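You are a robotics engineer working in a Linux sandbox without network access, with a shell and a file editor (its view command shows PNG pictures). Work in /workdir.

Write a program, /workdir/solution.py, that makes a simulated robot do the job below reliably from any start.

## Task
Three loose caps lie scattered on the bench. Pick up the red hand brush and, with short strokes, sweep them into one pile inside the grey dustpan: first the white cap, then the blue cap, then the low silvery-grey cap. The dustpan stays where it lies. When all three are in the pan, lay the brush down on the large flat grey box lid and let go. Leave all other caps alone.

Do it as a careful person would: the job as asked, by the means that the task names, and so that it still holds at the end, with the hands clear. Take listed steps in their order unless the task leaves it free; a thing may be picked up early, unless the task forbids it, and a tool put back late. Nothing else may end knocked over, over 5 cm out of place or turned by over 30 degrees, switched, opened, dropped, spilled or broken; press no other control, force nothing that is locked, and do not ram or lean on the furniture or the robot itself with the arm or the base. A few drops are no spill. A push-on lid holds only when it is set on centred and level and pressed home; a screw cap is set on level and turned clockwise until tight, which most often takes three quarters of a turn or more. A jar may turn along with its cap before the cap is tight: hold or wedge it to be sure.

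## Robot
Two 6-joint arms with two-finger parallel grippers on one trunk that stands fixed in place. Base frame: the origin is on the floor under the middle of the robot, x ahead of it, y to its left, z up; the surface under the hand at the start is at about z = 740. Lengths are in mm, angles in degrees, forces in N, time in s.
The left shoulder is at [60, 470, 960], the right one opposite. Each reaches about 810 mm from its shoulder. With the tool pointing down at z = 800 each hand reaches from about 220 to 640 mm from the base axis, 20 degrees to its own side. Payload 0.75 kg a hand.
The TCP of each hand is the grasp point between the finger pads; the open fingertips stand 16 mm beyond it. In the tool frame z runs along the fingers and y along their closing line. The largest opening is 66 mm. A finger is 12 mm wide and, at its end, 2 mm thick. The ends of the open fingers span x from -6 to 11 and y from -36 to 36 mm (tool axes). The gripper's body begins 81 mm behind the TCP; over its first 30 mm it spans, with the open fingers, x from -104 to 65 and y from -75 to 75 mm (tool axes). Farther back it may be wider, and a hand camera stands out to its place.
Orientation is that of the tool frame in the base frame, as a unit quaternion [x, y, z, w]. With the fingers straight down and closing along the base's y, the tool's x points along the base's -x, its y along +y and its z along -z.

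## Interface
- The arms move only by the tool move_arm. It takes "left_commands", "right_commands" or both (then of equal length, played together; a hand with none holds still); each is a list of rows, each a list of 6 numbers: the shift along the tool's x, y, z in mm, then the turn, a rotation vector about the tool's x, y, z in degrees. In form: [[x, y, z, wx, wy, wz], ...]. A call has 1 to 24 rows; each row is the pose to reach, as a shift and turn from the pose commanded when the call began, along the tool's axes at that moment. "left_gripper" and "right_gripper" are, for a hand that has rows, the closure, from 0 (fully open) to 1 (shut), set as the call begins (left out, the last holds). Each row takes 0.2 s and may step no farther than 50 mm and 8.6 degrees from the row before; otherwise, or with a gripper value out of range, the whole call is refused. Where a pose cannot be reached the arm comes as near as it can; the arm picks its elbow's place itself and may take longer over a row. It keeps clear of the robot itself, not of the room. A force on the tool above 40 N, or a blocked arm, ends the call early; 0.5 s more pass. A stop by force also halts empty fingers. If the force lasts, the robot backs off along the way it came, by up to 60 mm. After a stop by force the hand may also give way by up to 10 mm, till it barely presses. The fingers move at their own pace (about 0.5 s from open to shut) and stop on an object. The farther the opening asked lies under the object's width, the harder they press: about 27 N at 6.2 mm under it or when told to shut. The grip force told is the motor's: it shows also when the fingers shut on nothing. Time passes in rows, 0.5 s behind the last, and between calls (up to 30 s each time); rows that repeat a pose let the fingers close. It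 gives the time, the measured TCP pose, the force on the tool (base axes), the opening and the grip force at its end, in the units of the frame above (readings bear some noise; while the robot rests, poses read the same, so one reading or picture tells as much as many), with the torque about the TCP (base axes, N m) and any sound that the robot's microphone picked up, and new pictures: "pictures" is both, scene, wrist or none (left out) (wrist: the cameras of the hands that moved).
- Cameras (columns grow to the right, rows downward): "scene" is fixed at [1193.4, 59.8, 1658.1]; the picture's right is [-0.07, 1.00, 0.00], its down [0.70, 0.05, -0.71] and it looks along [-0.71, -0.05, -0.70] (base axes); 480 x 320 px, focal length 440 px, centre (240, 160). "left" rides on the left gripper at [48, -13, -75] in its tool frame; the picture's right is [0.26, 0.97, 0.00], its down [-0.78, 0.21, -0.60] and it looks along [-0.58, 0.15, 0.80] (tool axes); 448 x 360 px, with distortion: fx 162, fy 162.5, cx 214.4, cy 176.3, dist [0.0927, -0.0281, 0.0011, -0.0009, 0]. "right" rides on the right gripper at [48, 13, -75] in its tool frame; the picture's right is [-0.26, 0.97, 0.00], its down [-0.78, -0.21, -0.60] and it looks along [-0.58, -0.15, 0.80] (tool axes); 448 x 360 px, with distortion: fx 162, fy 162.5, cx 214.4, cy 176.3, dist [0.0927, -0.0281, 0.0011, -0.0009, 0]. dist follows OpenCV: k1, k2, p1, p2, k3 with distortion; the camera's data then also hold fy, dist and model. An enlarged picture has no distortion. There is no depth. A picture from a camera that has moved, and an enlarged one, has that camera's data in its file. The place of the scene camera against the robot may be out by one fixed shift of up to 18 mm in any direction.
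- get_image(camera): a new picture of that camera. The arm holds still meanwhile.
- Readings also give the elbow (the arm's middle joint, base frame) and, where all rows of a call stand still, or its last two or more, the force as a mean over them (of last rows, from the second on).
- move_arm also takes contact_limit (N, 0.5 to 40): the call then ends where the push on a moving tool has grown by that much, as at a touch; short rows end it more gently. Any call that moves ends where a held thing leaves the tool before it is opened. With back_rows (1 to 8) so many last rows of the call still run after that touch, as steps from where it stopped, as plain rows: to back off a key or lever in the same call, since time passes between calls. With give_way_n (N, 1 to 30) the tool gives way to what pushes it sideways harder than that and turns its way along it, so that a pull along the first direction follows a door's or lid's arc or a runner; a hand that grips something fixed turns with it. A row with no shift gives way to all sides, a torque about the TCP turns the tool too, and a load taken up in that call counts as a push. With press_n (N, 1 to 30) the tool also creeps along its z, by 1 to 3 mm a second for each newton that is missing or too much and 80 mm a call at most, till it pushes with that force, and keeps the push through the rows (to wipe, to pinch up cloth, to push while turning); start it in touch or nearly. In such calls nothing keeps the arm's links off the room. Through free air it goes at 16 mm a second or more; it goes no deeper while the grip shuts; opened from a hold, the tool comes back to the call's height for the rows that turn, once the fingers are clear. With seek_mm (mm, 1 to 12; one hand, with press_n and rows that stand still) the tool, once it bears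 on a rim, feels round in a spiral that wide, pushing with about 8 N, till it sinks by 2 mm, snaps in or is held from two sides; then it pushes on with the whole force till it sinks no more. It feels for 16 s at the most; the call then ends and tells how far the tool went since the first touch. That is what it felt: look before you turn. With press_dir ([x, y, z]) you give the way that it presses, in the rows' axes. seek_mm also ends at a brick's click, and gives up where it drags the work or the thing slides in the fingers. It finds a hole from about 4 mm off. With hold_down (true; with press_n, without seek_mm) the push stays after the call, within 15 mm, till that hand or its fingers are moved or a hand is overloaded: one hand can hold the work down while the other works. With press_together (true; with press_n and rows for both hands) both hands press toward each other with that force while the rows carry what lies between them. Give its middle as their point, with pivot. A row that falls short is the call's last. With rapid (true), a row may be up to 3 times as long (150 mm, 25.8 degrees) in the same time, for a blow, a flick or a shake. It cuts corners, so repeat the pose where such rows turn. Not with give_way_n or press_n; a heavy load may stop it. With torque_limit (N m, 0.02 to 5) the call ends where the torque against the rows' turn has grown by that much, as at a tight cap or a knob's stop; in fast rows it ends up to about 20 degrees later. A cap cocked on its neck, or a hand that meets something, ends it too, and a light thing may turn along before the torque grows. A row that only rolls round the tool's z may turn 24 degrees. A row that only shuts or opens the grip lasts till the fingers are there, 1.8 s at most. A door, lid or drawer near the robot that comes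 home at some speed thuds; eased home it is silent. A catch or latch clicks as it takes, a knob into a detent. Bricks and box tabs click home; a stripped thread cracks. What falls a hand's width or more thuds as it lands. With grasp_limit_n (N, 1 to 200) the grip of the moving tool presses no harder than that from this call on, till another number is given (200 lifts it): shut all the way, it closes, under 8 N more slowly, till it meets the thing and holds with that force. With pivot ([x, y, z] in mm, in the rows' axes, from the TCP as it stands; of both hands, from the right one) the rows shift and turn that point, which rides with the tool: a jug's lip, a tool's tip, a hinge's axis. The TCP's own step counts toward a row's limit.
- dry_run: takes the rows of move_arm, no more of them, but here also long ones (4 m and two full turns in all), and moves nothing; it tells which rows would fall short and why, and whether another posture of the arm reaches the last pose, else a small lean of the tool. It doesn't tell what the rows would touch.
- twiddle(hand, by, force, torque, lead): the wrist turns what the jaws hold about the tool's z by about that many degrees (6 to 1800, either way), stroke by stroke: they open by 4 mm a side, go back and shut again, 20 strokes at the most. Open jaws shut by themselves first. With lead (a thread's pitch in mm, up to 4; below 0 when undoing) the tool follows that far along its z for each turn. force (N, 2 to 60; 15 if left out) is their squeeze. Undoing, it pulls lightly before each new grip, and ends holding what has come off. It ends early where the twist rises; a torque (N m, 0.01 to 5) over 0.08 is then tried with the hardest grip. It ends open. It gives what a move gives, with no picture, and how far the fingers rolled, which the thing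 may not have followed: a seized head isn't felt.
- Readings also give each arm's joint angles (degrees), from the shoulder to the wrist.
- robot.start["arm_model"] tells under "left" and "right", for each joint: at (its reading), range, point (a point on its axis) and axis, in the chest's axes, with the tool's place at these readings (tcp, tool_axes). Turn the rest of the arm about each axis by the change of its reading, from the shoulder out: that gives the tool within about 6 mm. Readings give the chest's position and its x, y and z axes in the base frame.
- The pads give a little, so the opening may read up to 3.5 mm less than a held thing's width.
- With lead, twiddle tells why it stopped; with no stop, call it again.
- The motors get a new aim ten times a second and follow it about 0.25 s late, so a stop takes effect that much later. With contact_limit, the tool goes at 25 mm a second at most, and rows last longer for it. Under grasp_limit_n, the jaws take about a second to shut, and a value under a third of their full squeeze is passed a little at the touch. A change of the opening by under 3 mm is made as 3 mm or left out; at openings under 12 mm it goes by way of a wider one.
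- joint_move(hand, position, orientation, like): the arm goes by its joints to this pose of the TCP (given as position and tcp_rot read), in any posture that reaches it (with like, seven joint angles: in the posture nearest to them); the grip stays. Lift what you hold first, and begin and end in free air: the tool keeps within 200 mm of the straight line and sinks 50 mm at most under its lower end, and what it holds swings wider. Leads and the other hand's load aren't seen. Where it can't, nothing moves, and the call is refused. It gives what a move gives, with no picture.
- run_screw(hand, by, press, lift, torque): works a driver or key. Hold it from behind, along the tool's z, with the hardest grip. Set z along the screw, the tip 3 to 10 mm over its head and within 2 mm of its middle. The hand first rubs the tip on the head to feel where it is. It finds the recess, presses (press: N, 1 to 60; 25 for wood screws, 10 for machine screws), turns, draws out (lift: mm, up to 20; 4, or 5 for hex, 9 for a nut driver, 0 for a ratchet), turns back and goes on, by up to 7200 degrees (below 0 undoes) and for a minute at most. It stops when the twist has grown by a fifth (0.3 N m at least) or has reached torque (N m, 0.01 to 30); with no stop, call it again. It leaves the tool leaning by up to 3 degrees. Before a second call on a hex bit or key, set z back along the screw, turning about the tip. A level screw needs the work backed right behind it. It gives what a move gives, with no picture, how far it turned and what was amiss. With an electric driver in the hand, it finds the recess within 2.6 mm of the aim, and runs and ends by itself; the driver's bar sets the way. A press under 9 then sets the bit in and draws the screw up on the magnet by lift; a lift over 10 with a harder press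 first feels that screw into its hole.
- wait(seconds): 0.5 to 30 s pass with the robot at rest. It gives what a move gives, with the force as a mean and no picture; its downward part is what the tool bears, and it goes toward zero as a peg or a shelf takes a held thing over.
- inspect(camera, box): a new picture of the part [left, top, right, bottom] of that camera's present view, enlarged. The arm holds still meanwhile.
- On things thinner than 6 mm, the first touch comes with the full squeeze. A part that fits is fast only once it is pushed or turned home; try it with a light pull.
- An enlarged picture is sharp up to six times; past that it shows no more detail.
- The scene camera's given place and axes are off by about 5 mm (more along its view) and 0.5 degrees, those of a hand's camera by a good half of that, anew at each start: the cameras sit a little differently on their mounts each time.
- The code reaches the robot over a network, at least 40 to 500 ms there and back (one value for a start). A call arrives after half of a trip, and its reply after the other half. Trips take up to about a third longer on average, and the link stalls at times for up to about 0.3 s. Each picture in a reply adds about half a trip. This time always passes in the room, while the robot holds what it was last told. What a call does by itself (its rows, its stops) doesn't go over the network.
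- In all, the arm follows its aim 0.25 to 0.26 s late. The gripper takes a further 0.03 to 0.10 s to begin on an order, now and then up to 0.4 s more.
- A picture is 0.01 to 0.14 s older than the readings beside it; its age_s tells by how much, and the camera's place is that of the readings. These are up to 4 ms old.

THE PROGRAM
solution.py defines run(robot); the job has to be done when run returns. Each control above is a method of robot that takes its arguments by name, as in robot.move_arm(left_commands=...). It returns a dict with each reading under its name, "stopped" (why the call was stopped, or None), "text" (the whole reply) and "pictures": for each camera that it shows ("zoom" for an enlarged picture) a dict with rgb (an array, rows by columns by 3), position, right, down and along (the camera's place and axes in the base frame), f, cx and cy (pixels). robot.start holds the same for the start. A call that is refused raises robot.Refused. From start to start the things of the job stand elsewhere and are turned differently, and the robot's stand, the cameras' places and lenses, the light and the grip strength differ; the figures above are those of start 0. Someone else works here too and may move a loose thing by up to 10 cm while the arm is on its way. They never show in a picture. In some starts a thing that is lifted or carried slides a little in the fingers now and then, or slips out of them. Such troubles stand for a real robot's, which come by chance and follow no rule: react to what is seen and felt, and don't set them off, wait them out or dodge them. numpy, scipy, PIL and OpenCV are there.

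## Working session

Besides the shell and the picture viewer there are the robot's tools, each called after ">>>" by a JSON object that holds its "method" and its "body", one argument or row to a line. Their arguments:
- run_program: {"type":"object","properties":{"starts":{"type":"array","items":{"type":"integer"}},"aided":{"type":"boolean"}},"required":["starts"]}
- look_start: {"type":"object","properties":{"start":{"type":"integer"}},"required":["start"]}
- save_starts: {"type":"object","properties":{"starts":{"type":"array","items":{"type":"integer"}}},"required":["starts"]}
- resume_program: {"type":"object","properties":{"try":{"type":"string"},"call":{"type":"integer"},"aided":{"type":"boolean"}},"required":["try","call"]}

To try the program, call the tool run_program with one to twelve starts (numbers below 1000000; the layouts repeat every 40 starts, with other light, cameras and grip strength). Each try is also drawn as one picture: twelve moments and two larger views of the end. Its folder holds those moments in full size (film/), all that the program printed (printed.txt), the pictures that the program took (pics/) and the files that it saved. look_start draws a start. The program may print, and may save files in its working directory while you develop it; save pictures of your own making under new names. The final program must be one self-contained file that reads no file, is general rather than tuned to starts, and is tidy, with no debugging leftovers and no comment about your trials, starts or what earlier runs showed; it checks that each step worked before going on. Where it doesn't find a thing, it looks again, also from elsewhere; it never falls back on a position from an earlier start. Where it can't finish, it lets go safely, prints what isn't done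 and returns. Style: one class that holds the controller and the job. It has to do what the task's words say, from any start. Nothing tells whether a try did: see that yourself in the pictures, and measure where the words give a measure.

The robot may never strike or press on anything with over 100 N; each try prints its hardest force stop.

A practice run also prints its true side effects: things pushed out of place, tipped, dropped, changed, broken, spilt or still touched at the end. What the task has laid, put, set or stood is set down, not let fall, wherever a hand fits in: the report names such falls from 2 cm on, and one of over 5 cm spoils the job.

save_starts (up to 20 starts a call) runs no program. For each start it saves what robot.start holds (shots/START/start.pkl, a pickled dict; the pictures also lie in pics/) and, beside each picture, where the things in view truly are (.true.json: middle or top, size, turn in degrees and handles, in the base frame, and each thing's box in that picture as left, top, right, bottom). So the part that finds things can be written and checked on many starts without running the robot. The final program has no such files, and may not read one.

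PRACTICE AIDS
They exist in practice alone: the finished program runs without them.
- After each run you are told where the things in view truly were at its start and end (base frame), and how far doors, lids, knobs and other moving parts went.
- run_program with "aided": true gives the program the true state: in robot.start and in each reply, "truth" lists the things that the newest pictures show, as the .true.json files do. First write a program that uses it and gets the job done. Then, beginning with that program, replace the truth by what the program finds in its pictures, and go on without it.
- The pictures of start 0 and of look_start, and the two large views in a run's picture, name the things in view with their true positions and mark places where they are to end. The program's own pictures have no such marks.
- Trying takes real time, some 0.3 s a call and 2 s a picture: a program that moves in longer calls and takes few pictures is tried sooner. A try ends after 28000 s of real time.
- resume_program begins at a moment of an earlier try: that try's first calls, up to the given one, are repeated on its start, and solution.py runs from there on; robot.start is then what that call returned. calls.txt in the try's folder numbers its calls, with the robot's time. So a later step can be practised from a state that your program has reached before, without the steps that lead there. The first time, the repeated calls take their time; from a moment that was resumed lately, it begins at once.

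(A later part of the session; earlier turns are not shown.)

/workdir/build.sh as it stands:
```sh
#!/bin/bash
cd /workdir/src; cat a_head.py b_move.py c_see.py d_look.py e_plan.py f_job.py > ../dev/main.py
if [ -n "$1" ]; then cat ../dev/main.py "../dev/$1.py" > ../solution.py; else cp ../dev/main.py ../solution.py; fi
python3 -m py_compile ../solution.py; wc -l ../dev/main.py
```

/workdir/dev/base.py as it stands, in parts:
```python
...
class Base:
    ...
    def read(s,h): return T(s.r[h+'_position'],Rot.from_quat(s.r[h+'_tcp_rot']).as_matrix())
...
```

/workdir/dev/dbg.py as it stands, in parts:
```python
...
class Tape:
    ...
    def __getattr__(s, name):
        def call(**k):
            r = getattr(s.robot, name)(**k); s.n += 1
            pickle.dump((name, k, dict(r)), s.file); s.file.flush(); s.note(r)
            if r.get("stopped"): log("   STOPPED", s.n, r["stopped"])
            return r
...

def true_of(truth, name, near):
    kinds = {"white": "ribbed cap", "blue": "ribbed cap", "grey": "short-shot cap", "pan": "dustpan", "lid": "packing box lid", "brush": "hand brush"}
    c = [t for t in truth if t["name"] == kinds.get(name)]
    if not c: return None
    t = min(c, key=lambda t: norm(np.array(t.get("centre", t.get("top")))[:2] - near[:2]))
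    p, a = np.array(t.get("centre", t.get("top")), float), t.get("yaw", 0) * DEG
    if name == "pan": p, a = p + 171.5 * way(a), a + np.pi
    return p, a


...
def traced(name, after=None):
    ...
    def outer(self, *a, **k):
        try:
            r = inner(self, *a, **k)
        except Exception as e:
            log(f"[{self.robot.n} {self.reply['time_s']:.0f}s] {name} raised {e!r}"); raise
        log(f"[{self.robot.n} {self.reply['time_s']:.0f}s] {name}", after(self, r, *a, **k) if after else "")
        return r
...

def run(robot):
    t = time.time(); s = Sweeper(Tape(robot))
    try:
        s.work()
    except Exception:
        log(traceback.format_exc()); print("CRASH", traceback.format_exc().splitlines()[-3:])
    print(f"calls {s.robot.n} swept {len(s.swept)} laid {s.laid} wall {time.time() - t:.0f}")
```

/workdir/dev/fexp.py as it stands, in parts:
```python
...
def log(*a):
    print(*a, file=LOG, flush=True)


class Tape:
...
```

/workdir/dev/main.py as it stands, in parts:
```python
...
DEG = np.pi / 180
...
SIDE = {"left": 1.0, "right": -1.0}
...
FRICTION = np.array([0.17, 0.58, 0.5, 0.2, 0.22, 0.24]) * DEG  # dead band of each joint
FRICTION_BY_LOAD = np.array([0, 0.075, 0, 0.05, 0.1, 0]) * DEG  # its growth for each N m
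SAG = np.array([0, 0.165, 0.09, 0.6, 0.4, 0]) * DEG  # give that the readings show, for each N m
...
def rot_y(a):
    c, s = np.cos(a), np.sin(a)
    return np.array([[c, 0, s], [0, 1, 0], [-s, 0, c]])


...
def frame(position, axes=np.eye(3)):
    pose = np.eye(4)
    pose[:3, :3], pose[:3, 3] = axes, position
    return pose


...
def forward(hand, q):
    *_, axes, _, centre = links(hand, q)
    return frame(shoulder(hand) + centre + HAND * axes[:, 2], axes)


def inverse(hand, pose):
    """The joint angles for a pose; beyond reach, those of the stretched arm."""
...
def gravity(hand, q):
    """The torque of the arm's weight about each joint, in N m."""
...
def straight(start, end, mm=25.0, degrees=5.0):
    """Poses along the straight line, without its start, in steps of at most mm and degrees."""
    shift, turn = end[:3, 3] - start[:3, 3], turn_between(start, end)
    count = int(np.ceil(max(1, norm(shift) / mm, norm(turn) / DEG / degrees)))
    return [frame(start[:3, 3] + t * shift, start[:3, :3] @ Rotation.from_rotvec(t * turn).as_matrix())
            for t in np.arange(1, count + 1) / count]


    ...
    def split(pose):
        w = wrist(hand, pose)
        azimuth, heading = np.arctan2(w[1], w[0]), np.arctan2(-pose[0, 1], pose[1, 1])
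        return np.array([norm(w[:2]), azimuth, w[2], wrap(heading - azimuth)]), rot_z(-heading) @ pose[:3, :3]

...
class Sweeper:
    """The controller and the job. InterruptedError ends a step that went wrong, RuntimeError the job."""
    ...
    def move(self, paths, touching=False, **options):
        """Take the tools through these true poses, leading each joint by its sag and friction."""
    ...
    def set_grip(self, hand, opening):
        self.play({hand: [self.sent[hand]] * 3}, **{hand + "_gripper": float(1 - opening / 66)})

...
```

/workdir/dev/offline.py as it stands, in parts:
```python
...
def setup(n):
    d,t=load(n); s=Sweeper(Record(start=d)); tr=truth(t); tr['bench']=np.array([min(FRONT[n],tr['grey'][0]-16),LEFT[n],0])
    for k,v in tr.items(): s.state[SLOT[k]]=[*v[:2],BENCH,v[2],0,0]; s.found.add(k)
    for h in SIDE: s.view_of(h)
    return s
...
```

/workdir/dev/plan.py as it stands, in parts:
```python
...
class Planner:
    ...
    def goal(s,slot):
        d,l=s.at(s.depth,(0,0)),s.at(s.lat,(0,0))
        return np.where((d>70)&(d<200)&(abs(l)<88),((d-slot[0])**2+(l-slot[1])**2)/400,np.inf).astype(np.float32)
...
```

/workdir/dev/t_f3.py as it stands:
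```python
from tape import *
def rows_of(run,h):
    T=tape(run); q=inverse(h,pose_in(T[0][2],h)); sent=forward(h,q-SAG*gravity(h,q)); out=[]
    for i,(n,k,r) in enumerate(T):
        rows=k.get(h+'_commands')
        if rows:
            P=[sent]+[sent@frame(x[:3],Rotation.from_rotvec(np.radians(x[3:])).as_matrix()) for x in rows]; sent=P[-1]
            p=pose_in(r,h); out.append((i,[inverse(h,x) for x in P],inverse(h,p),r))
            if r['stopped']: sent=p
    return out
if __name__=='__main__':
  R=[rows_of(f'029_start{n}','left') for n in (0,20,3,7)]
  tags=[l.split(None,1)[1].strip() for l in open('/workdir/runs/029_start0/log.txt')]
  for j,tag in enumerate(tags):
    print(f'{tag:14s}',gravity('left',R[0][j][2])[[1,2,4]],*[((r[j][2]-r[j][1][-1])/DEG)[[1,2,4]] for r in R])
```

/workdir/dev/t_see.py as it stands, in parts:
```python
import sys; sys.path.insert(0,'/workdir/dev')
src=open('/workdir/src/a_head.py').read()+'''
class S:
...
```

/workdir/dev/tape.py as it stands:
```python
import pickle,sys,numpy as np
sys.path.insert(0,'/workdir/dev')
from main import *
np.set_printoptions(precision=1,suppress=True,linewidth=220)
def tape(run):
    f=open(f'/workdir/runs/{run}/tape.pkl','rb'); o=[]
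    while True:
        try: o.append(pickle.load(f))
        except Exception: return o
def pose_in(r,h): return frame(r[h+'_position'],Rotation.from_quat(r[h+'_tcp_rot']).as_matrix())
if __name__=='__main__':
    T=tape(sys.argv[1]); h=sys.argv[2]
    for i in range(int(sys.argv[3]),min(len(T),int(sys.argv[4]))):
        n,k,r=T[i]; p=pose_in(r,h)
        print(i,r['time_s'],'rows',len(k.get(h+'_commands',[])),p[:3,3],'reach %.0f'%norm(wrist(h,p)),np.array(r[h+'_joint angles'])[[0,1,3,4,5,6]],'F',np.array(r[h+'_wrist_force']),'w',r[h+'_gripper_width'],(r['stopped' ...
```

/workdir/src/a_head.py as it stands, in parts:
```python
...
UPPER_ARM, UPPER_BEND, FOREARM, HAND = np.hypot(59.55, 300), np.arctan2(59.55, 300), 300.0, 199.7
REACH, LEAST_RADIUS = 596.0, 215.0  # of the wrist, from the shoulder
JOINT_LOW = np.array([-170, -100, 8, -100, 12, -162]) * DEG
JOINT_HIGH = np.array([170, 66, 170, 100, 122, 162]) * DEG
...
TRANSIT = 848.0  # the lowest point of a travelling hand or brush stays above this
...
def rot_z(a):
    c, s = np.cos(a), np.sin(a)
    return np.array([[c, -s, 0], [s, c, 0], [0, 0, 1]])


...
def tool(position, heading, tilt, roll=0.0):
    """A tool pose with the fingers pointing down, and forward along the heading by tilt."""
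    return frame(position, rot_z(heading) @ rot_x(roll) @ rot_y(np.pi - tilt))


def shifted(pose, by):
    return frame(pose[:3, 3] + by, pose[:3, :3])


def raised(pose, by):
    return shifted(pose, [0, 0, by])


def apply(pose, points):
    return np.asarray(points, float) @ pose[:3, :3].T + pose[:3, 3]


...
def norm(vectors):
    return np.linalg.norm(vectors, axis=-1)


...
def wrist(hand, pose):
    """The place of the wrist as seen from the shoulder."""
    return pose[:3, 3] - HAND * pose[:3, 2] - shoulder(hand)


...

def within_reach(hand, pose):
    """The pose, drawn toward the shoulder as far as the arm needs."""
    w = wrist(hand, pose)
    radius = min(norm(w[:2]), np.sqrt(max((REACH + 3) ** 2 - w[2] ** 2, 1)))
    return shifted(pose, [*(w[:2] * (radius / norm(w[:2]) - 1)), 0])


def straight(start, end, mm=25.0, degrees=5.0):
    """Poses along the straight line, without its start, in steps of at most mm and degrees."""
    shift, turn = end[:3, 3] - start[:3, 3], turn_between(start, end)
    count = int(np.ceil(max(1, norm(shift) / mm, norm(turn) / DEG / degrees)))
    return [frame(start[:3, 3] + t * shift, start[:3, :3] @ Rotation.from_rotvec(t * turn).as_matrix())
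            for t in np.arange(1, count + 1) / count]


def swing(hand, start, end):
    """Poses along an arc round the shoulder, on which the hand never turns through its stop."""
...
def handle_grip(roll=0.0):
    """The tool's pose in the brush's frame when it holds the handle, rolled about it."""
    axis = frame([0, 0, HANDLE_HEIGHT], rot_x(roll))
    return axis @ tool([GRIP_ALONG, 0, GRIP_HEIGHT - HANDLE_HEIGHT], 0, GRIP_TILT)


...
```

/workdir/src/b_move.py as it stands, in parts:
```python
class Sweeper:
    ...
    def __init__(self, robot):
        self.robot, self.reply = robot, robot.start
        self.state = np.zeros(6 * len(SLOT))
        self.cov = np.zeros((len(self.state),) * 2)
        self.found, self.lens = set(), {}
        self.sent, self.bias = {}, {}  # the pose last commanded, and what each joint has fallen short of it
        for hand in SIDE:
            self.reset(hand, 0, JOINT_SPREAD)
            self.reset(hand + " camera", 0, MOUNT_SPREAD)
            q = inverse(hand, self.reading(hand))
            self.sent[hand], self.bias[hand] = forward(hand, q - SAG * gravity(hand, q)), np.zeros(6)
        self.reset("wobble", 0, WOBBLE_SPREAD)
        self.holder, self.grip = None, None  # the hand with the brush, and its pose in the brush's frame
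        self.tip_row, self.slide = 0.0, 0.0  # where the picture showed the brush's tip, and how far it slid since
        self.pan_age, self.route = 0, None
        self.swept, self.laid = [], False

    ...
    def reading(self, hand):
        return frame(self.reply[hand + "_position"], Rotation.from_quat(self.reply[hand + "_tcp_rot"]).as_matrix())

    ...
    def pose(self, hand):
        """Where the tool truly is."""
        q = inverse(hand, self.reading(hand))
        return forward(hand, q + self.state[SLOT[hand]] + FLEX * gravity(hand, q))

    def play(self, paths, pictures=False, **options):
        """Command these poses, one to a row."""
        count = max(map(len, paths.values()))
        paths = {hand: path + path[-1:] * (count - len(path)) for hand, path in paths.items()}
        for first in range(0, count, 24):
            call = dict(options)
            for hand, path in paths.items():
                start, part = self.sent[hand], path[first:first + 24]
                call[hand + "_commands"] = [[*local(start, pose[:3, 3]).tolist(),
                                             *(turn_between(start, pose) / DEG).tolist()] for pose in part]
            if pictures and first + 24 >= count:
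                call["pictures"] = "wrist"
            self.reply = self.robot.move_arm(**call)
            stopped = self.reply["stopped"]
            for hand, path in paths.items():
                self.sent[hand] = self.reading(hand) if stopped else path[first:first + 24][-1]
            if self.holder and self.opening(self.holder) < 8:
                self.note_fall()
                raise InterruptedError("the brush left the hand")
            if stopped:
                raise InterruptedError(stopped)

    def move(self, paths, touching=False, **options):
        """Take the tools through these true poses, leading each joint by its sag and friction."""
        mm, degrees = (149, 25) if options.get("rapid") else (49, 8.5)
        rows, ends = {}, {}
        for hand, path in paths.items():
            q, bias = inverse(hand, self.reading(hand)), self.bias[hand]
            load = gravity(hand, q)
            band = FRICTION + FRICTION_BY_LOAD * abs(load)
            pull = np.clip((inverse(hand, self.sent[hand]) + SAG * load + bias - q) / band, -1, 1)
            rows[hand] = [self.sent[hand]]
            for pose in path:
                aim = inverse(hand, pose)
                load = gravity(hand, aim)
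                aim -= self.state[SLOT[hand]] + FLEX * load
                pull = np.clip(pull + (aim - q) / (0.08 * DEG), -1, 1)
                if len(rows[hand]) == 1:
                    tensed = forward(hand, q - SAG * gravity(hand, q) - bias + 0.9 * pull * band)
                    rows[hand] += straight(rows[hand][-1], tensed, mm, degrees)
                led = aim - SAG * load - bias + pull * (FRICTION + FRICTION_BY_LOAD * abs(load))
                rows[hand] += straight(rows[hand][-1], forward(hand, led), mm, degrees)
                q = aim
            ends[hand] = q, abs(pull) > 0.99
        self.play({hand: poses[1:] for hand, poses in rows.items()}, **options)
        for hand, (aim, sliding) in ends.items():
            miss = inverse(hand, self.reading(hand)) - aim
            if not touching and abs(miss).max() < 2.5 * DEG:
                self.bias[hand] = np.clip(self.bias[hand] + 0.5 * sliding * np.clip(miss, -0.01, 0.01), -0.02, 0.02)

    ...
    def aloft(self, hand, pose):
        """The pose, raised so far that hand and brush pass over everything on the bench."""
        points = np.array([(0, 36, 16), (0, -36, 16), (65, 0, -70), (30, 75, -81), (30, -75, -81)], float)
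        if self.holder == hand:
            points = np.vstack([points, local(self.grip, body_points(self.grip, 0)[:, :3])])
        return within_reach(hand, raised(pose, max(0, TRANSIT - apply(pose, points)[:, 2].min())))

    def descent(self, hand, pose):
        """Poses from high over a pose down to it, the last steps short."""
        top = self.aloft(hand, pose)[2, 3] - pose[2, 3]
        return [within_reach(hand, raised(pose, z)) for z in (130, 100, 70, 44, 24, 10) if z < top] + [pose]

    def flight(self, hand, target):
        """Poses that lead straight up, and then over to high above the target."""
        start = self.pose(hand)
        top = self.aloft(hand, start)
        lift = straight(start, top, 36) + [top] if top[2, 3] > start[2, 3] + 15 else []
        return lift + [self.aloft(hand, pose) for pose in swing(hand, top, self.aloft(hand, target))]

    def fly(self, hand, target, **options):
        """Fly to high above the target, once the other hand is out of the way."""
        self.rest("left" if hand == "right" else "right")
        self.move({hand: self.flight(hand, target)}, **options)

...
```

```bash
cd /workdir/dev && cat > t_f4.py <<'E'
from tape import *
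from scipy.optimize import least_squares
np.set_printoptions(precision=2)
def chain(run,h):
    T=tape(run); M0=pose_in(T[0][2],h); rel=np.eye(4); out=[]
    for n,k,r in T[1:]:
        rows=k.get(h+'_commands')
        if r['stopped']: break
        if rows:
            P=[rel@frame(x[:3],Rotation.from_rotvec(np.radians(x[3:])).as_matrix()) for x in rows]; rel=P[-1]
            out.append((P[-5:],np.radians(np.delete(r[h+'_joint angles'],2)),inverse(h,pose_in(r,h))))
    return M0,out,np.radians(np.delete(T[0][2][h+'_joint angles'],2))
def resid(h,M0,out,x):
    C=frame(M0[:3,3]+x[:3],Rotation.from_rotvec(np.radians(x[3:6])).as_matrix()@M0[:3,:3]); q=inverse(h,M0); e=[]
    for P,_,qm in out:
        for p in P:
            c=inverse(h,C@p); g=gravity(h,c); b=FRICTION+FRICTION_BY_LOAD*abs(g); q=np.clip(q,c+SAG*g-b,c+SAG*g+b)
        e.append((qm-q)/DEG); q=qm
    return np.array(e)
for run,h in [(f'029_start{n}','left') for n in (0,20,3,7)]+[(f'028_start{n}',h) for n in (0,20) for h in SIDE]:
    M0,out,j0=chain(run,h); q=inverse(h,M0); S=forward(h,q-SAG*gravity(h,q))
    r=least_squares(lambda x:resid(h,M0,out,x).ravel(),np.zeros(6),loss='soft_l1',f_scale=0.2)
    print(run,h,M0[:3,3],'D',r.x,'nominal',Rotation.from_matrix(rot_y(np.pi)@M0[:3,:3].T).as_rotvec()/DEG,'rms',r.fun.reshape(-1,6).std(0),'mean',r.fun.reshape(-1,6).mean(0))
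    print('      my guess',S[:3,3]-M0[:3,3],Rotation.from_matrix(S[:3,:3]@M0[:3,:3].T).as_rotvec()/DEG)
E
python3 t_f4.py
```

```text
029_start0 left [345.1  79.1 989. ] D [-0.64  0.5   8.31 -0.85 -0.81 -0.21] nominal [-0.57 -0.34  0.23] rms [0.05 0.4  0.62 0.15 0.32 0.2 ] mean [-0.    0.02 -0.08  0.04 -0.02  0.05]
      my guess [ 0.52 -0.33 12.82] [-1.32 -1.04 -0.  ]
029_start20 left [ 329.8  130.  1048.2] D [-1.17  0.87  7.54 -0.91 -1.02 -0.45] nominal [-0.34 -0.46  0.11] rms [0.04 0.27 0.52 0.12 0.3  0.13] mean [-0.02 -0.    0.06  0.03 -0.02  0.04]
      my guess [-0.22  0.61 10.35] [-1.14 -0.98  0.  ]
029_start3 left [350.5  49.2 988.3] D [-0.06 -0.22 10.14 -0.84 -0.83 -0.04] nominal [-0.57 -0.46  0.23] rms [0.03 0.23 0.36 0.13 0.25 0.15] mean [-0.   -0.02  0.02  0.03 -0.02  0.03]
      my guess [ 0.39 -0.17 14.31] [-1.42 -1.06  0.  ]
029_start7 left [336.  111.9 988.7] D [ 1.42  0.05  8.14 -0.98 -0.82  0.13] nominal [-0.69 -0.46 -0.  ] rms [0.03 0.28 0.53 0.12 0.3  0.17] mean [ 0.01 -0.01  0.   -0.    0.04 -0.01]
      my guess [ 0.65 -0.49 11.23] [-1.2  -1.01 -0.01]
028_start0 left [345.1  79.1 989. ] D [-0.52  0.8   8.16 -0.94 -0.62  0.06] nominal [-0.57 -0.34  0.23] rms [0.19 0.34 0.57 0.15 0.31 0.27] mean [ 0.02 -0.09  0.1   0.02 -0.02  0.04]
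      my guess [ 0.52 -0.33 12.82] [-1.32 -1.04 -0.  ]
028_start0 right [ 340.1 -243.  1095.8] D [-0.73 -0.54  4.79  0.52 -0.61  0.01] nominal [ 0.23 -0.34  0.  ] rms [0.13 0.3  0.23 0.11 0.16 0.22] mean [ 0.01 -0.03 -0.04 -0.   -0.04  0.07]
      my guess [-0.67 -0.76  7.29] [ 0.75 -1.01 -0.01]
028_start20 left [ 329.8  130.  1048.2] D [-0.97  0.47  6.91 -0.95 -0.93 -0.13] nominal [-0.34 -0.46  0.11] rms [0.09 0.42 0.44 0.24 0.36 0.27] mean [ 0.   -0.06  0.1   0.04  0.12  0.05]
      my guess [-0.22  0.61 10.35] [-1.14 -0.98  0.  ]
028_start20 right [ 330.4 -125.9  989.1] D [ 0.56 -0.22  7.17  0.79 -0.52 -0.1 ] nominal [ 0.57 -0.46 -0.11] rms [0.16 0.21 0.2  0.17 0.3  0.22] mean [ 0.    0.01  0.01  0.03 -0.05 -0.01]
      my guess [ 0.7   0.54 10.54] [ 1.16 -0.99  0.01]
```

```bash
cd /workdir/dev && cat > t_f5.py <<'E'
from tape import *
from scipy.optimize import least_squares
np.set_printoptions(precision=2)
exec(open('t_f4.py').read().split('def resid')[0].split('np.set_printoptions(precision=2)')[1])
data=[(h,*chain(run,h)) for run,h in [(f'029_start{n}','left') for n in (0,20,3,7)]+[(f'028_start{n}',h) for n in (0,20) for h in SIDE]]
for h,M0,out,_ in data[:4]:
    print('inverse-reported',np.array([(a-b)/DEG for _,b,a in out])[::5,[1,2,4]].ravel())
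def resid(h,M0,out,x,m):
    C=frame(M0[:3,3]+x[:3],Rotation.from_rotvec(np.radians(x[3:6])).as_matrix()@M0[:3,:3]); q=inverse(h,M0); e=[]
    for P,_,qm in out:
        for p in P:
            c=inverse(h,C@p); g=gravity(h,c); b=(m[:6]+m[6:12]*abs(g))*DEG; s=m[12:18]*DEG*g; q=np.clip(q,c+s-b,c+s+b)
        e.append((qm-q)/DEG); q=qm
    return np.array(e)
m=np.r_[FRICTION,FRICTION_BY_LOAD,SAG]/DEG; m0=m.copy(); X=[np.array([0,0,8,-.9*SIDE[d[0]],-.8,0]) for d in data]
for it in range(4):
    X=[least_squares(lambda x:resid(*d[:3],x,m).ravel(),x,loss='soft_l1',f_scale=0.2,max_nfev=5).x for d,x in zip(data,X)]
    m=least_squares(lambda m:np.concatenate([resid(*d[:3],x,m).ravel() for d,x in zip(data,X)]+[(m-m0)*0.5]),m,loss='soft_l1',f_scale=0.2,max_nfev=4).x
print(m.reshape(3,6))
for d,x in zip(data,X): print(x,resid(*d[:3],x,m).std(0))
print(resid(*data[0][:3],X[0],m)[:,[1,2,4]].T)
E
time python3 t_f5.py
```

```text
inverse-reported [ 0.04 -0.06 -0.07 -0.06  0.04 -0.1  -0.    0.01 -0.08 -0.01  0.1  -0.07  0.08 -0.13  0.08 -0.04 -0.03 -0.    0.01  0.05 -0.07]
inverse-reported [-0.03  0.11 -0.14  0.03  0.06 -0.06  0.01 -0.16  0.09 -0.02  0.16 -0.22 -0.04  0.27 -0.3  -0.05  0.01 -0.01  0.08 -0.23  0.08]
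inverse-reported [-0.01 -0.01 -0.05  0.04 -0.07 -0.01 -0.04  0.08 -0.05 -0.   -0.   -0.1  -0.06  0.06 -0.1  -0.04  0.04 -0.01 -0.09  0.09 -0.11]
inverse-reported [ 0.01 -0.13  0.08 -0.03  0.19 -0.18  0.01  0.01 -0.15  0.02 -0.15  0.06  0.02 -0.09  0.09 -0.13  0.22 -0.21 -0.2   0.44 -0.26]
[[ 0.17  0.73  0.22  0.15  0.2   0.21]
 [-0.    0.07  0.07  0.27  0.16  0.02]
 [ 0.    0.16  0.1   0.57  0.31 -0.  ]]
[ 0.12 -0.4   8.97 -1.07 -0.6   0.19] [0.05 0.35 0.61 0.15 0.32 0.16]
[ 0.2   0.64  8.5  -1.34 -0.67  0.09] [0.04 0.25 0.51 0.1  0.3  0.14]
[ 0.02 -0.33 10.25 -0.87 -0.81 -0.01] [0.03 0.19 0.36 0.13 0.25 0.15]
[ 1.5   0.1   7.98 -0.94 -0.82  0.13] [0.03 0.29 0.53 0.12 0.3  0.17]
[-0.44  0.73  8.2  -0.95 -0.63  0.08] [0.19 0.27 0.56 0.16 0.29 0.27]
[-0.37 -0.41  4.62  0.52 -0.61 -0.01] [0.12 0.3  0.22 0.1  0.16 0.21]
[-0.94  0.44  6.82 -0.95 -0.91 -0.11] [0.09 0.38 0.44 0.23 0.36 0.29]
[ 0.88 -0.05  7.16  0.81 -0.55 -0.11] [0.16 0.22 0.2  0.15 0.3  0.22]
[[ 0.26  0.29  0.09 -0.03 -0.   -0.24 -0.46 -0.01  0.11  0.06 -0.26  0.03 -0.2  -0.3   0.13 -0.12  0.03  0.07  0.13  0.14 -0.36  0.02 -0.19 -0.19  0.16  0.16  0.04  0.17  0.57 -0.16 -0.61 -0.47  0.55 -0.13  1.39]
 [-0.28 -0.05 -0.14 -0.26  0.08  0.09  0.64 -0.19 -0.38 -0.2   0.25 -0.09  0.32  0.29 -0.23  0.1  -0.17 -0.39 -0.36 -0.24  0.59  0.35  0.23  0.3  -0.03 -0.41  0.12 -0.36 -1.33  0.44  1.    0.76 -1.17 -0.02 -2.46]
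 [-0.05 -0.19 -0.18 -0.04 -0.08 -0.06 -0.18 -0.04 -0.03  0.25 -0.1   0.05 -0.27 -0.16  0.11 -0.12  0.11  0.13  0.03  0.29 -0.28 -0.27 -0.29 -0.36 -0.08  0.19 -0.08  0.03  0.52  0.11 -0.59 -0.28  0.44 -0.11  1.35]]
real	0m43.904s
user	0m42.007s
sys	0m0.190s
```

```bash
cd /workdir && python3 - <<'E'
p='src/a_head.py'; s=open(p).read()
a=s.index('def within_reach'); b=s.index('def straight')
s=s[:a]+'''def with_wrist(hand, pose, reach, z):
    """The pose, shifted so that the wrist is this far from the shoulder and this high above it."""
    w = wrist(hand, pose)
    return shifted(pose, [*(w[:2] * (np.sqrt(reach ** 2 - z ** 2) / norm(w[:2]) - 1)), z - w[2]])


def lifted(hand, pose, by):
    """The pose, raised; by a stretched arm on an arc about the shoulder, the elbow opening a little."""
    w = wrist(hand, pose)
    if norm(w) < EASY_REACH:
        return raised(pose, by)
    return with_wrist(hand, pose, min(norm(w) + by / 30, REACH + 5), w[2] + by)


def draw_in(hand, start, goal):
    """Poses by which a stretched arm first raises its shoulder and only then bends its elbow.

    If it did both at once, the joints' friction would read as a force great enough to stop it.
    """
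    last, path = inverse(hand, goal), [start]
    while inverse(hand, path[-1])[1] > last[1] - 0.5 * DEG and len(path) < 13:
        path.append(lifted(hand, start, 32 * len(path)))
    corner = inverse(hand, path[-1])
    count = int(np.ceil(norm(path[-1][:3, 3] - goal[:3, 3]) / 38))
    return path[1:] + [forward(hand, q) for q in np.linspace(corner, last, count + 1)[1:]]


'''+s[b:]
s=s.replace('REACH, LEAST_RADIUS = 596.0, 215.0  # of the wrist, from the shoulder','REACH, EASY_REACH, LEAST_RADIUS = 596.0, 520.0, 215.0  # of the wrist, from the shoulder')
open(p,'w').write(s)
p='src/b_move.py'; s=open(p).read()
s=s.replace('forward(hand, q - SAG * gravity(hand, q)), np.zeros(6)','forward(hand, q - 0.7 * SAG * gravity(hand, q)), np.zeros(6)')
s=s.replace('''                self.sent[hand] = self.reading(hand) if stopped else path[first:first + 24][-1]
''','''                self.sent[hand] = self.reading(hand) if stopped else path[first:first + 24][-1]
                self.bias[hand] *= not stopped
''')
s=s.replace("                aim = inverse(hand, pose)\n","                aim = np.clip(inverse(hand, pose), JOINT_LOW - 2 * DEG, JOINT_HIGH + 2 * DEG)\n")
s=s.replace("return within_reach(hand, raised(pose, max(0, TRANSIT - apply(pose, points)[:, 2].min())))","return lifted(hand, pose, max(0, TRANSIT - apply(pose, points)[:, 2].min()))")
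s=s.replace("[within_reach(hand, raised(pose, z)) for z in","[lifted(hand, pose, z) for z in")
a=s.index('        start = self.pose(hand)\n        top ='); b=s.index('    def fly(')
s=s[:a]+'''        start, end = self.pose(hand), self.aloft(hand, target)
        top = self.aloft(hand, start)
        rise, near, far = top[2, 3] - start[2, 3], wrist(hand, end), wrist(hand, top)
        if norm(wrist(hand, start)) > EASY_REACH and norm(near) < norm(far) + 3:
            top = with_wrist(hand, top, max(norm(near) - 3, EASY_REACH), max(near[2], far[2]))
            lift = draw_in(hand, start, top)
        elif rise > 15:
            lift = [lifted(hand, start, by) for by in np.linspace(0, rise, int(rise / 36) + 2)[1:]] + [top]
        else:
            lift = []
        return lift + [self.aloft(hand, pose) for pose in swing(hand, top, end)]

'''+s[b:]
open(p,'w').write(s)
s=open('dev/dbg.py').read()
s=s.replace('r["stopped"])','r["stopped"][:50])').replace('raised {e!r}','raised {str(e)[:40]}')
s=s.replace('def run(robot):\n','''_print = print
def print(*a, **k):
    _print(*([str(x)[:70] for x in a] if "file" not in k and a[0] == "trying again:" else a), **k)


def run(robot):
''')
open('dev/dbg.py','w').write(s)
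E
./build.sh dbg; cd dev; cat > t_fl.py <<'E'
from offline import *
s=setup(0); s.holder='left'; s.grip=handle_grip()
for start,tg in ((frame([356,-203,740],rot_z(-74*DEG))@handle_grip(),tool([600,100,950],-30*DEG,40*DEG)),(frame([380,-230,740],rot_z(-70*DEG))@handle_grip(),frame([400,-215,740],rot_z(-66*DEG))@handle_grip())):
    s.pose=lambda h:start
    for p in [start]+s.flight('left',tg): print(p[:3,3],inverse('left',p)/DEG,norm(wrist('left',p)).round())
    print()
E
python3 t_fl.py
```

```text
1394 ../dev/main.py
[ 343.9 -160.7  797. ] [ 63.9  58.8  53.6  13.6  28.7 -19.7] 565.0
[ 344.2 -161.4  829. ] [ 63.9  55.9  53.   12.2  32.2 -18.2] 566.0
[ 343.7 -160.4  861. ] [ 63.9  52.9  52.4  11.2  35.6 -16.9] 567.0
[ 342.4 -157.8  893. ] [ 63.9  50.   51.8  10.3  39.1 -15.8] 568.0
[ 340.4 -153.5  925. ] [ 63.9  47.   51.3   9.6  42.6 -14.9] 569.0
[ 337.4 -147.5  957. ] [ 63.9  44.   50.7   9.   46.1 -14. ] 570.0
[ 333.6 -139.8  989. ] [ 63.9  41.   50.1   8.5  49.7 -13.3] 571.0
[ 328.9 -130.2 1021. ] [ 63.9  37.9  49.5   8.1  53.4 -12.6] 572.0
[ 323.3 -118.7 1053. ] [ 63.9  34.8  48.8   7.7  57.1 -12. ] 574.0
[ 324.9 -123.5 1018.7] [ 63.9  35.6  53.9   8.5  51.2 -13.2] 564.0
[ 325.7 -125.1  984.3] [ 63.9  36.5  58.9   9.4  45.4 -14.4] 554.0
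[ 325.7 -123.6  950. ] [ 63.9  37.4  64.   10.2  39.5 -15.7] 543.0
[ 361.8 -107.1  950. ] [ 60.7  37.5  63.8   8.5  39.3 -13. ] 543.0
[396.8 -88.2 950. ] [ 57.6  37.6  63.7   6.8  39.1 -10.3] 543.0
[430.6 -67.2 950. ] [54.4 37.6 63.6  5.  39.  -7.6] 544.0
[463. -44. 950.] [51.3 37.7 63.4  3.2 39.  -4.9] 544.0
[494.  -18.8 950. ] [48.1 37.8 63.3  1.5 39.  -2.2] 544.0
[523.2   8.3 950. ] [45.  37.9 63.1 -0.3 39.   0.5] 545.0
[550.7  37.2 950. ] [41.8 38.  63.  -2.1 39.1  3.2] 545.0
[576.4  67.8 950. ] [38.7 38.  62.8 -3.8 39.2  5.8] 545.0
[600. 100. 950.] [35.5 38.1 62.7 -5.6 39.4  8.5] 546.0

[ 365.  -188.7  797. ] [64.1 70.6 29.6  5.9 40.1 -9. ] 598.0
[ 365.3 -189.3  829. ] [64.1 68.2 28.3  5.5 43.8 -8.5] 599.0
[ 364.9 -188.5  861. ] [64.1 65.9 26.8  5.1 47.5 -8. ] 600.0
[ 363.6 -185.8  893. ] [64.1 63.4 25.7  4.9 51.1 -7.6] 601.0
[ 361.1 -180.8  925. ] [64.1 60.3 25.7  4.7 54.2 -7.2] 601.0
[ 358.  -174.2  957. ] [64.1 57.1 25.7  4.5 57.4 -6.9] 601.0
[ 359.  -176.6  931. ] [64.1 57.4 30.2  4.8 52.6 -7.4] 598.0
[ 359.3 -177.   905. ] [64.1 57.7 34.6  5.1 47.9 -7.9] 593.0
[ 380.1 -170.9  905. ] [62.9 59.2 31.7  2.6 49.2 -4.1] 596.0
```

>>> {"method": "run_program", "body": {
  "starts": [0,20],
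  "aided": true
}}

```text
start 0: the program ran to its end; ended at 77 s after 31 calls; force stops 10, the hardest at 40 N; side effects: hand brush is still touched; picture: runs/030_start0/film.png
truly, at the start (base frame, mm): hand brush middle [349.0, -351.0, 779.0], turned -46.0 degrees; ribbed cap middle [607.0, -54.0, 753.0], turned -121.0 degrees; dustpan middle [494.0, 318.0, 772.0], turned -87.0 degrees; ribbed cap middle [436.0, -46.0, 753.0], turned 19.0 degrees; short-shot cap middle [331.0, 56.0, 748.0], turned 116.0 degrees; packing box lid middle [620.0, -324.0, 749.0], turned 85.0 degrees; left bench drawer middle [383.0, 100.0, 616.0], slid to 0.0 (shut 0.0, open 360.0)
truly, at the end (base frame, mm): hand brush middle [328.0, -158.0, 819.0], turned -75.0 degrees; ribbed cap middle [607.0, -54.0, 753.0], turned -121.0 degrees; dustpan middle [494.0, 318.0, 772.0], turned -87.0 degrees; ribbed cap middle [436.0, -46.0, 753.0], turned 19.0 degrees; short-shot cap middle [331.0, 56.0, 748.0], turned 116.0 degrees; packing box lid middle [620.0, -324.0, 749.0], turned 85.0 degrees; right bench drawer middle [383.0, -450.0, 616.0], slid to 0.0 (shut 0.0, open 360.0); marker pen middle [540.0, -700.0, 749.0], turned -70.0 degrees
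truly, parts that move: left bench drawer slides from 0 (shut) to 360 (open) mm: 0 at the start, 0 to 0 on the way, 0 at the end; right bench drawer slides from 0 (shut) to 360 (open) mm: 0 at the start, 0 to 0 on the way, 0 at the end
trying again: stopped in row 5 (left hand): the force on the tool passed its limit a
trying again: stopped in row 3 (left hand): the force on the tool passed its limit a
trying again: stopped in row 3 (left hand): the force on the tool passed its limit a
trying again: stopped in row 4 (left hand): the force on the tool passed its limit a
trying again: stopped in row 4 (left hand): the force on the tool passed its limit a
trying again: stopped in row 4 (left hand): the force on the tool passed its limit a
trying again: stopped in row 3 (left hand): the force on the tool passed its limit a
trying again: stopped in row 4 (left hand): the force on the tool passed its limit a
trying again: stopped in row 5 (left hand): the force on the tool passed its limit a
stopping: too many tries; not done: the white cap isn't in the pan, the blue cap isn't in the pan, the grey cap isn't in the pan, the brush isn't on the lid
the hands couldn't withdraw: stopped in row 4 (left hand): the force on the tool passed its limit at 40 N (the readings are from after the stop); the commanded pose is now the measured one
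calls 31 swept 0 laid False wall 37

start 20: the program ran to its end; ended at 103 s after 38 calls; force stops 8, the hardest at 40 N; side effects: none; picture: runs/030_start20/film.png
truly, at the start (base frame, mm): hand brush middle [267.0, -291.0, 779.0], turned 79.0 degrees; ribbed cap middle [559.0, 12.0, 753.0], turned -63.0 degrees; dustpan middle [484.0, 256.0, 772.0], turned -82.0 degrees; ribbed cap middle [361.0, 12.0, 753.0], turned -98.0 degrees; short-shot cap middle [276.0, 103.0, 748.0], turned -24.0 degrees; packing box lid middle [504.0, -228.0, 749.0], turned 103.0 degrees
truly, at the end (base frame, mm): hand brush middle [599.0, 361.0, 770.0], turned -65.0 degrees; ribbed cap middle [559.0, 12.0, 753.0], turned -63.0 degrees; dustpan middle [484.0, 256.0, 772.0], turned -82.0 degrees; ribbed cap middle [361.0, 12.0, 753.0], turned -98.0 degrees; short-shot cap middle [276.0, 103.0, 748.0], turned -24.0 degrees; packing box lid middle [504.0, -228.0, 749.0], turned 103.0 degrees; marker pen middle [440.0, -650.0, 749.0], turned -70.0 degrees; sponge middle [540.0, -640.0, 756.0]
truly, parts that move: mould cleaner spray button slides from 0 (shut) to 3 (open) mm: -0 at the start, -0 to -0 on the way, -0 at the end; mould release spray button slides from 0 (shut) to 3 (open) mm: -0 at the start, -0 to -0 on the way, -0 at the end
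trying again: stopped in row 5 (left hand): the force on the tool passed its limit a
trying again: stopped in row 4 (left hand): the force on the tool passed its limit a
trying again: stopped in row 4 (left hand): the force on the tool passed its limit a
trying again: stopped in row 4 (left hand): the force on the tool passed its limit a
trying again: stopped in row 4 (left hand): the force on the tool passed its limit a
trying again: stopped in row 5 (left hand): the force on the tool passed its limit a
trying again: stopped in row 4 (left hand): the force on the tool passed its limit a
trying again: stopped in row 4 (left hand): the force on the tool passed its limit a
trying again: the brush isn't where it was
stopping: too many tries; not done: the white cap isn't in the pan, the blue cap isn't in the pan, the grey cap isn't in the pan, the brush isn't on the lid
calls 38 swept 0 laid False wall 50
```

```bash
cd /workdir/dev && python3 tape.py 030_start0 left 19 27; python3 tape.py 030_start20 left 21 39; cat > t_x.py <<'E'
from t_f3 import *
for i,Q,q,r in rows_of(sys.argv[1],'left'):
    if int(sys.argv[2])<=i<=int(sys.argv[3]):
        print(i,r['stopped'] and r['stopped'][:20],'read',q/DEG, r['left_moment']); print(np.array(Q[:8])/DEG)
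E
python3 t_x.py 030_start0 21 23; cat ../runs/030_start20/log.txt | tail -22
```

```text
19 59.3 rows 6 [ 346.2 -158.4  856.6] reach 566 [ 63.7  53.1  53.   11.2  34.9 -16.8] F [-12.8  24.8   0.9] w 66.0 
20 61.0 rows 5 [ 342.5 -159.4  789. ] reach 565 [ 63.9  59.5  53.6  14.1  28.6 -20. ] F [-3.2  6.4  6.4] w 66.0 
21 62.6 rows 3 [ 342.2 -160.   788.2] reach 565 [ 64.   59.6  53.6  14.   28.4 -20. ] F [-0.6  2.9  6.7] w 19.2 
22 64.1 rows 8 [ 337.4 -153.3  793.4] reach 569 [ 64.   59.4  51.1  11.6  35.7 -17. ] F [ 1.3 -3.8  0.2] w 18.9 stopped in row 5 (
23 65.4 rows 24 [ 336.7 -151.8  792.9] reach 570 [ 64.   59.3  51.1  11.4  36.4 -16.7] F [-0.9  0.2  0.4] w 18.9 stopped in row 3 (
24 66.7 rows 24 [ 336.3 -150.3  793.4] reach 570 [ 64.   59.2  51.1  11.1  37.  -16. ] F [ 1.4 -3.6  0.3] w 18.6 stopped in row 3 (
25 68.1 rows 24 [ 333.1 -144.1  793. ] reach 571 [ 64.   59.   50.4  10.5  40.5 -14.9] F [-3.7  6.3  0.6] w 18.6 stopped in row 4 (
26 69.5 rows 24 [ 332.7 -140.   799.2] reach 572 [ 64.   58.3  49.9   9.4  43.2 -13.6] F [ 4.1 -7.5 -0.1] w 18.6 stopped in row 4 (
21 64.3 rows 5 [ 306.1 -169.8  796.4] reach 568 [ 64.   59.8  51.9  30.9  35.2 -44.6] F [ 1.9 -4.   5.9] w 66.0 
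22 66.0 rows 3 [ 307.3 -169.2  795. ] reach 568 [ 63.9  59.9  52.1  31.2  34.9 -44.5] F [-2.2  4.2  6. ] w 21.4 
23 67.6 rows 8 [ 302.7 -162.   802.4] reach 571 [ 63.9  59.2  50.3  27.2  41.  -39. ] F [  6.2 -11.6   0.8] w 21.4 stopped in row 5 (
24 69.2 rows 22 [ 300.1 -157.4  806.6] reach 573 [ 63.9  59.   48.9  25.4  44.7 -36.4] F [  6.3 -12.7  -1.8] w 21.4 stopped in row 4 (
25 70.8 rows 24 [ 297.9 -153.   807.7] reach 575 [ 63.9  58.9  48.2  24.1  47.4 -34.1] F [-0.3  3.1  0.7] w 21.4 stopped in row 4 (
26 72.4 rows 21 [ 294.7 -145.9  809.7] reach 573 [ 63.9  58.1  48.7  23.2  49.8 -32.6] F [  5.9 -13.7  -1.2] w 21.1 stopped in row 4 (
27 74.2 rows 24 [ 291.3 -139.1  821.7] reach 574 [ 63.9  56.7  48.5  22.1  53.5 -30.2] F [ 3.9 -8.9  1.1] w 21.4 stopped in row 4 (
28 75.9 rows 24 [ 288.1 -130.2  861.9] reach 577 [ 63.9  53.3  46.5  19.9  61.  -26.7] F [ 4.7 -9.5  1.5] w 21.4 stopped in row 5 (
29 77.5 rows 20 [ 283.7 -121.5  866.9] reach 578 [ 63.9  52.7  46.2  19.3  64.6 -25.4] F [ 0.7 -0.5  0.2] w 21.4 stopped in row 4 (
30 79.1 rows 21 [ 280.6 -116.   875.1] reach 578 [ 63.9  52.   45.6  19.   67.4 -24.2] F [ 4.6 -9.7  1.6] w 21.4 stopped in row 4 (
31 84.3 rows 21 [654.8 314.9 967.4] reach 584 [  2.1  48.5  42.   42.8  79.3 -77.4] F [-4.2 -0.9  0.3] w 21.4 
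32 88.9 rows 18 [637.3 441.9 907.6] reach 529 [-10.5  39.9  69.7  47.4  64.1 -88.9] F [-20.3  -2.4  -0.9] w 21.4 
33 90.8 rows 6 [638.4 435.9 809.6] reach 520 [ -9.6  48.8  73.   52.5  55.1 -98.8] F [3.  1.8 3.1] w 21.4 
34 92.4 rows 3 [639.2 434.4 809.5] reach 520 [ -9.5  48.9  73.2  53.4  54.7 -99.3] F [6.2 2.6 4.6] w 30.7 
35 93.8 rows 3 [639.1 434.4 809.3] reach 520 [ -9.5  48.9  73.2  53.4  54.8 -99.3] F [-6.9 -1.3  4. ] w 65.8 
36 95.6 rows 5 [641.3 437.2 865.7] reach 524 [ -9.8  43.5  71.7  49.9  59.1 -93.1] F [ 1.4 -0.7 -9.2] w 65.8 
37 98.8 rows 12 [526.3 557.8 970.7] reach 479 [-26.4  21.6  86.7  42.1  74.5 -98.2] F [16.6  7.  -2.1] w 65.8 
38 102.6 rows 14 [ 327.   540.4 1101.3] reach 439 [-17.2 -15.1  98.3   3.4  97.2   3.9] F [ 2.3  1.8 -7. ] w 65.8 
21 None read [ 64.   59.7  53.5  14.1  28.4 -20.1] [0.33, 0.3, -0.1]
[[ 64.   59.3  52.5  14.   28.6 -19.9]
 [ 64.   59.3  52.5  14.   28.6 -19.9]
 [ 64.   59.3  52.5  14.   28.6 -19.9]
 [ 64.   59.3  52.5  14.   28.6 -19.9]]
22 stopped in row 5 (le read [ 64.   59.3  51.2  11.7  35.6 -17.1] [0.62, 0.19, -0.12]
[[ 64.   59.3  52.5  14.   28.6 -19.9]
 [ 64.   56.9  51.6  13.7  29.  -19.6]
 [ 64.   53.8  50.9  12.3  32.5 -18. ]
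 [ 64.   50.9  50.4  11.2  35.9 -16.7]
 [ 64.   48.   49.8  10.3  39.4 -15.6]
 [ 64.   45.   49.2   9.6  42.8 -14.6]
 [ 64.   46.4  51.   10.   41.2 -15.2]
 [ 64.   48.2  52.1  10.5  39.9 -15.7]]
23 stopped in row 3 (le read [ 64.   59.3  50.9  11.4  36.4 -16.7] [0.62, 0.18, -0.08]
[[ 64.   59.3  51.2  11.7  35.6 -17.1]
 [ 64.   56.4  50.3  11.6  35.6 -16.8]
 [ 64.   53.4  49.7  10.7  39.1 -15.7]
 [ 64.   50.5  49.1  10.   42.5 -14.7]
 [ 64.   47.6  48.4   9.3  46.  -13.9]
 [ 64.   44.7  47.8   8.8  49.5 -13.1]
 [ 64.   41.7  47.2   8.4  53.1 -12.4]
 [ 64.   38.8  46.5   8.   56.7 -11.8]]
   STOPPED 26 stopped in row 4 (left hand): the force on the too
[26 72s] look raised stopped in row 4 (left hand): the force 
[26 72s] find_cap raised stopped in row 4 (left hand): the force 
   STOPPED 27 stopped in row 4 (left hand): the force on the too
[27 74s] look raised stopped in row 4 (left hand): the force 
[27 74s] find_cap raised stopped in row 4 (left hand): the force 
   STOPPED 28 stopped in row 5 (left hand): the force on the too
[28 76s] look raised stopped in row 5 (left hand): the force 
[28 76s] find_cap raised stopped in row 5 (left hand): the force 
   STOPPED 29 stopped in row 4 (left hand): the force on the too
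[29 78s] look raised stopped in row 4 (left hand): the force 
[29 78s] find_cap raised stopped in row 4 (left hand): the force 
   STOPPED 30 stopped in row 4 (left hand): the force on the too
[30 79s] look raised stopped in row 4 (left hand): the force 
[30 79s] find_cap raised stopped in row 4 (left hand): the force 
[31 84s] look left {'pan': True, 'bench': None, 'lid': True}
[31 84s] track_caps ['white']
[31 84s] find_cap white[559  10] e[ 0 -2] pan[509  83]/98 e[ 1 -3]/-0.3 age 0 slide 27.0 w 21.4
[36 96s] put brush[660 400]/-60/r0/z0 e[61 39]/5.0
[37 99s] look left {'pan': True, 'bench': True, 'lid': None}
[37 99s] check_brush left False brush[660 400]/-60/r0/z0 e[61 39]/5.0
[37 99s] take raised the brush isn't where it was
```

```bash
cd /workdir && python3 - <<'E'
s=open('dev/dbg.py').read()
head=s[:s.index('def true_of')]
open('dev/fexp.py','w').write(head+'''
def run(robot):
    s = Sweeper(Tape(robot)); h = "left"
    p0 = s.reading(h); s.sent[h] = forward(h, np.array([64, 59.3, 52.5, 14, 28.6, -19.9]) * DEG); p0 = s.pose(h)
    def go(path, tag):
        try: s.move({h: path})
        except InterruptedError as e: tag += " " + str(e)[:18]
        p = s.reading(h); q = inverse(h, p); w = wrist(h, p); F = np.array(s.reply["left_wrist_force"]); e = w / norm(w)
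        log(s.robot.n, tag, p[:3, 3], q / DEG, "lag", (q - inverse(h, s.sent[h])) / DEG, "Fr %.1f Fz %.1f" % (F @ e, F[2]))
    for z in (5, 10, 20, 30, 45, 60): go([lifted(h, p0, z)], f"step {z}")
    for held in (True, False):
        for step in (8, 16, 32):
            go(straight(s.pose(h), lifted(h, p0, 20), 20), "down")
            go([lifted(h, p0, 20 + z) for z in np.arange(step, 97, step)], f"lift {step} held {held}")
        if held:
            go(straight(s.pose(h), p0, 15), "put"); s.set_grip(h, 28); s.set_grip(h, 66); p0 = lifted(h, p0, 20)
''')
E
./build.sh fexp; head -30 runs/030_start0/calls.txt | cut -c1-120 | tail -12
```

```text
1394 ../dev/main.py
19 59.3 s move_arm
20 61.0 s move_arm
21 62.6 s move_arm
22 64.1 s move_arm
23 65.4 s move_arm
24 66.7 s move_arm
25 68.1 s move_arm
26 69.5 s move_arm
27 70.9 s move_arm
28 72.2 s move_arm
29 73.6 s move_arm
30 75.1 s move_arm
```

>>> {"method": "resume_program", "body": {
  "try": "030_start0",
  "call": 21
}}

```text
start 0: the program ran to its end; ended at 95 s after 21 calls; force stops 3, the hardest at 40 N; side effects: none; picture: runs/031_start0/film.png
truly, at the start (base frame, mm): hand brush middle [349.0, -351.0, 779.0], turned -46.0 degrees; ribbed cap middle [607.0, -54.0, 753.0], turned -121.0 degrees; dustpan middle [494.0, 318.0, 772.0], turned -87.0 degrees; ribbed cap middle [436.0, -46.0, 753.0], turned 19.0 degrees; short-shot cap middle [331.0, 56.0, 748.0], turned 116.0 degrees; packing box lid middle [620.0, -324.0, 749.0], turned 85.0 degrees; left bench drawer middle [383.0, 100.0, 616.0], slid to 0.0 (shut 0.0, open 360.0)
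truly, at the end (base frame, mm): hand brush middle [405.0, -198.0, 770.0], turned -71.0 degrees; ribbed cap middle [607.0, -54.0, 753.0], turned -121.0 degrees; dustpan middle [494.0, 318.0, 772.0], turned -87.0 degrees; ribbed cap middle [436.0, -46.0, 753.0], turned 19.0 degrees; short-shot cap middle [331.0, 56.0, 748.0], turned 116.0 degrees; packing box lid middle [620.0, -324.0, 749.0], turned 85.0 degrees; left bench drawer middle [383.0, 100.0, 616.0], slid to 0.0 (shut 0.0, open 360.0); right bench drawer middle [383.0, -450.0, 616.0], slid to 0.0 (shut 0.0, open 360.0); marker pen middle [540.0, -700.0, 749.0], turned -70.0 degrees
truly, parts that move: left bench drawer slides from 0 (shut) to 360 (open) mm: 0 at the start, 0 to 0 on the way, 0 at the end; right bench drawer slides from 0 (shut) to 360 (open) mm: 0 at the start, 0 to 0 on the way, 0 at the end
```

```bash
cd /workdir && cat runs/031_start0/log.txt
```

```text
1 step 5 [ 341.5 -159.8  788.8] [ 64.   59.6  53.3  14.1  29.  -19.9] lag [-0.   3.5  0.7  0.4  0.  -0.3] Fr 6.6 Fz -9.4
2 step 10 [ 339.8 -157.   789.8] [ 63.9  59.   54.2  14.3  29.3 -20.1] lag [-0.   3.6  0.7  1.  -0.1 -0.8] Fr 20.5 Fz -11.4
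3 step 20 [ 341.4 -157.3  797.6] [ 64.   58.4  53.7  12.7  30.4 -18.3] lag [-0.1  4.1  1.2  0.1 -0.2  0.1] Fr 0.5 Fz -11.5
4 step 30 [ 340.8 -159.7  812.2] [ 64.   57.4  52.9  12.9  32.1 -18.7] lag [0.1 4.3 0.7 0.  0.4 0.1] Fr 0.8 Fz -11.9
5 step 45 [ 343.  -159.3  824.1] [ 63.8  56.3  52.7  12.5  33.1 -18.3] lag [ 0.   4.8  0.7  0.6  0.1 -0.7] Fr 28.0 Fz -16.9
   STOPPED 6 stopped in row 2 (left hand): the force on the too
6 step 60 stopped in row 2 ( [ 341.1 -157.5  823.3] [ 63.9  56.1  52.9  12.5  33.9 -18.3] lag [0. 0. 0. 0. 0. 0.] Fr -14.8 Fz 0.9
7 down [ 343.9 -164.   821.9] [ 64.   56.6  53.6  13.   29.8 -18.6] lag [-0.1 -0.8  0.2 -0.5 -0.2  0.6] Fr 4.6 Fz 3.5
   STOPPED 8 stopped in row 5 (left hand): the force on the too
8 lift 8 held True stopped in row 5 ( [ 342.9 -159.5  819.3] [ 64.   56.4  53.6  11.7  31.4 -17.9] lag [0. 0. 0. 0. 0. 0.] Fr 5.1 Fz 1.4
9 down [ 343.4 -165.1  824.2] [ 64.1  56.5  53.4  13.4  29.9 -18.8] lag [ 0.3 -0.9  1.  -0.1 -0.1  0.5] Fr -23.8 Fz 2.3
10 lift 16 held True [ 343.6 -157.7  910.6] [ 63.8  48.7  51.1  10.   40.5 -15.3] lag [ 0.1  2.6  0.4 -0.  -0.7 -0. ] Fr 8.8 Fz -9.9
11 down [ 341.1 -162.4  816.5] [ 64.   56.9  53.5  14.3  30.6 -20.2] lag [-0.2 -0.8  0.9  0.8  0.1 -0.7] Fr -26.3 Fz 3.1
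   STOPPED 12 stopped in row 4 (left hand): the force on the too
12 lift 32 held True stopped in row 4 ( [ 336.9 -150.4  810.7] [ 63.9  56.8  52.8  11.7  36.3 -17.1] lag [0. 0. 0. 0. 0. 0.] Fr -2.5 Fz 0.8
13 put [ 344.5 -163.4  799.7] [ 64.   58.8  53.6  13.8  27.8 -19.7] lag [-0.  -0.5 -0.2 -0.5 -0.1  0.6] Fr 4.7 Fz 2.8
16 down [ 344.8 -164.3  843.2] [ 64.   54.7  53.   12.4  32.  -18. ] lag [ 0.1  1.6  0.9 -0.  -1.   0.1] Fr -1.4 Fz -8.4
17 lift 8 held False [ 340.4 -153.6  937.7] [ 63.8  45.7  51.8  10.4  42.2 -15.6] lag [-0.1  1.1  1.5  0.5 -1.5 -0.8] Fr 16.4 Fz -5.1
18 down [ 344.  -164.   836.1] [ 63.9  55.5  52.7  12.8  32.2 -18.5] lag [-0.2 -0.9  0.9  0.2 -0.9 -0.2] Fr -24.7 Fz 3.6
19 lift 16 held False [ 338.4 -153.7  927.9] [ 64.   46.7  51.2   9.6  43.  -14.6] lag [-0.1  1.6  1.   0.2 -1.3 -0.2] Fr 5.5 Fz -7.0
20 down [ 344.7 -161.3  833. ] [ 63.7  55.8  52.2  12.6  33.4 -18.4] lag [-0.1 -0.9  0.3  0.1  0.1 -0.1] Fr -20.6 Fz 3.8
21 lift 32 held False [ 339.6 -151.   926.8] [ 63.7  46.3  52.1  10.2  42.7 -15.3] lag [-0.4  1.2  1.6  0.9 -1.3 -0.9] Fr -0.2 Fz -8.4
```

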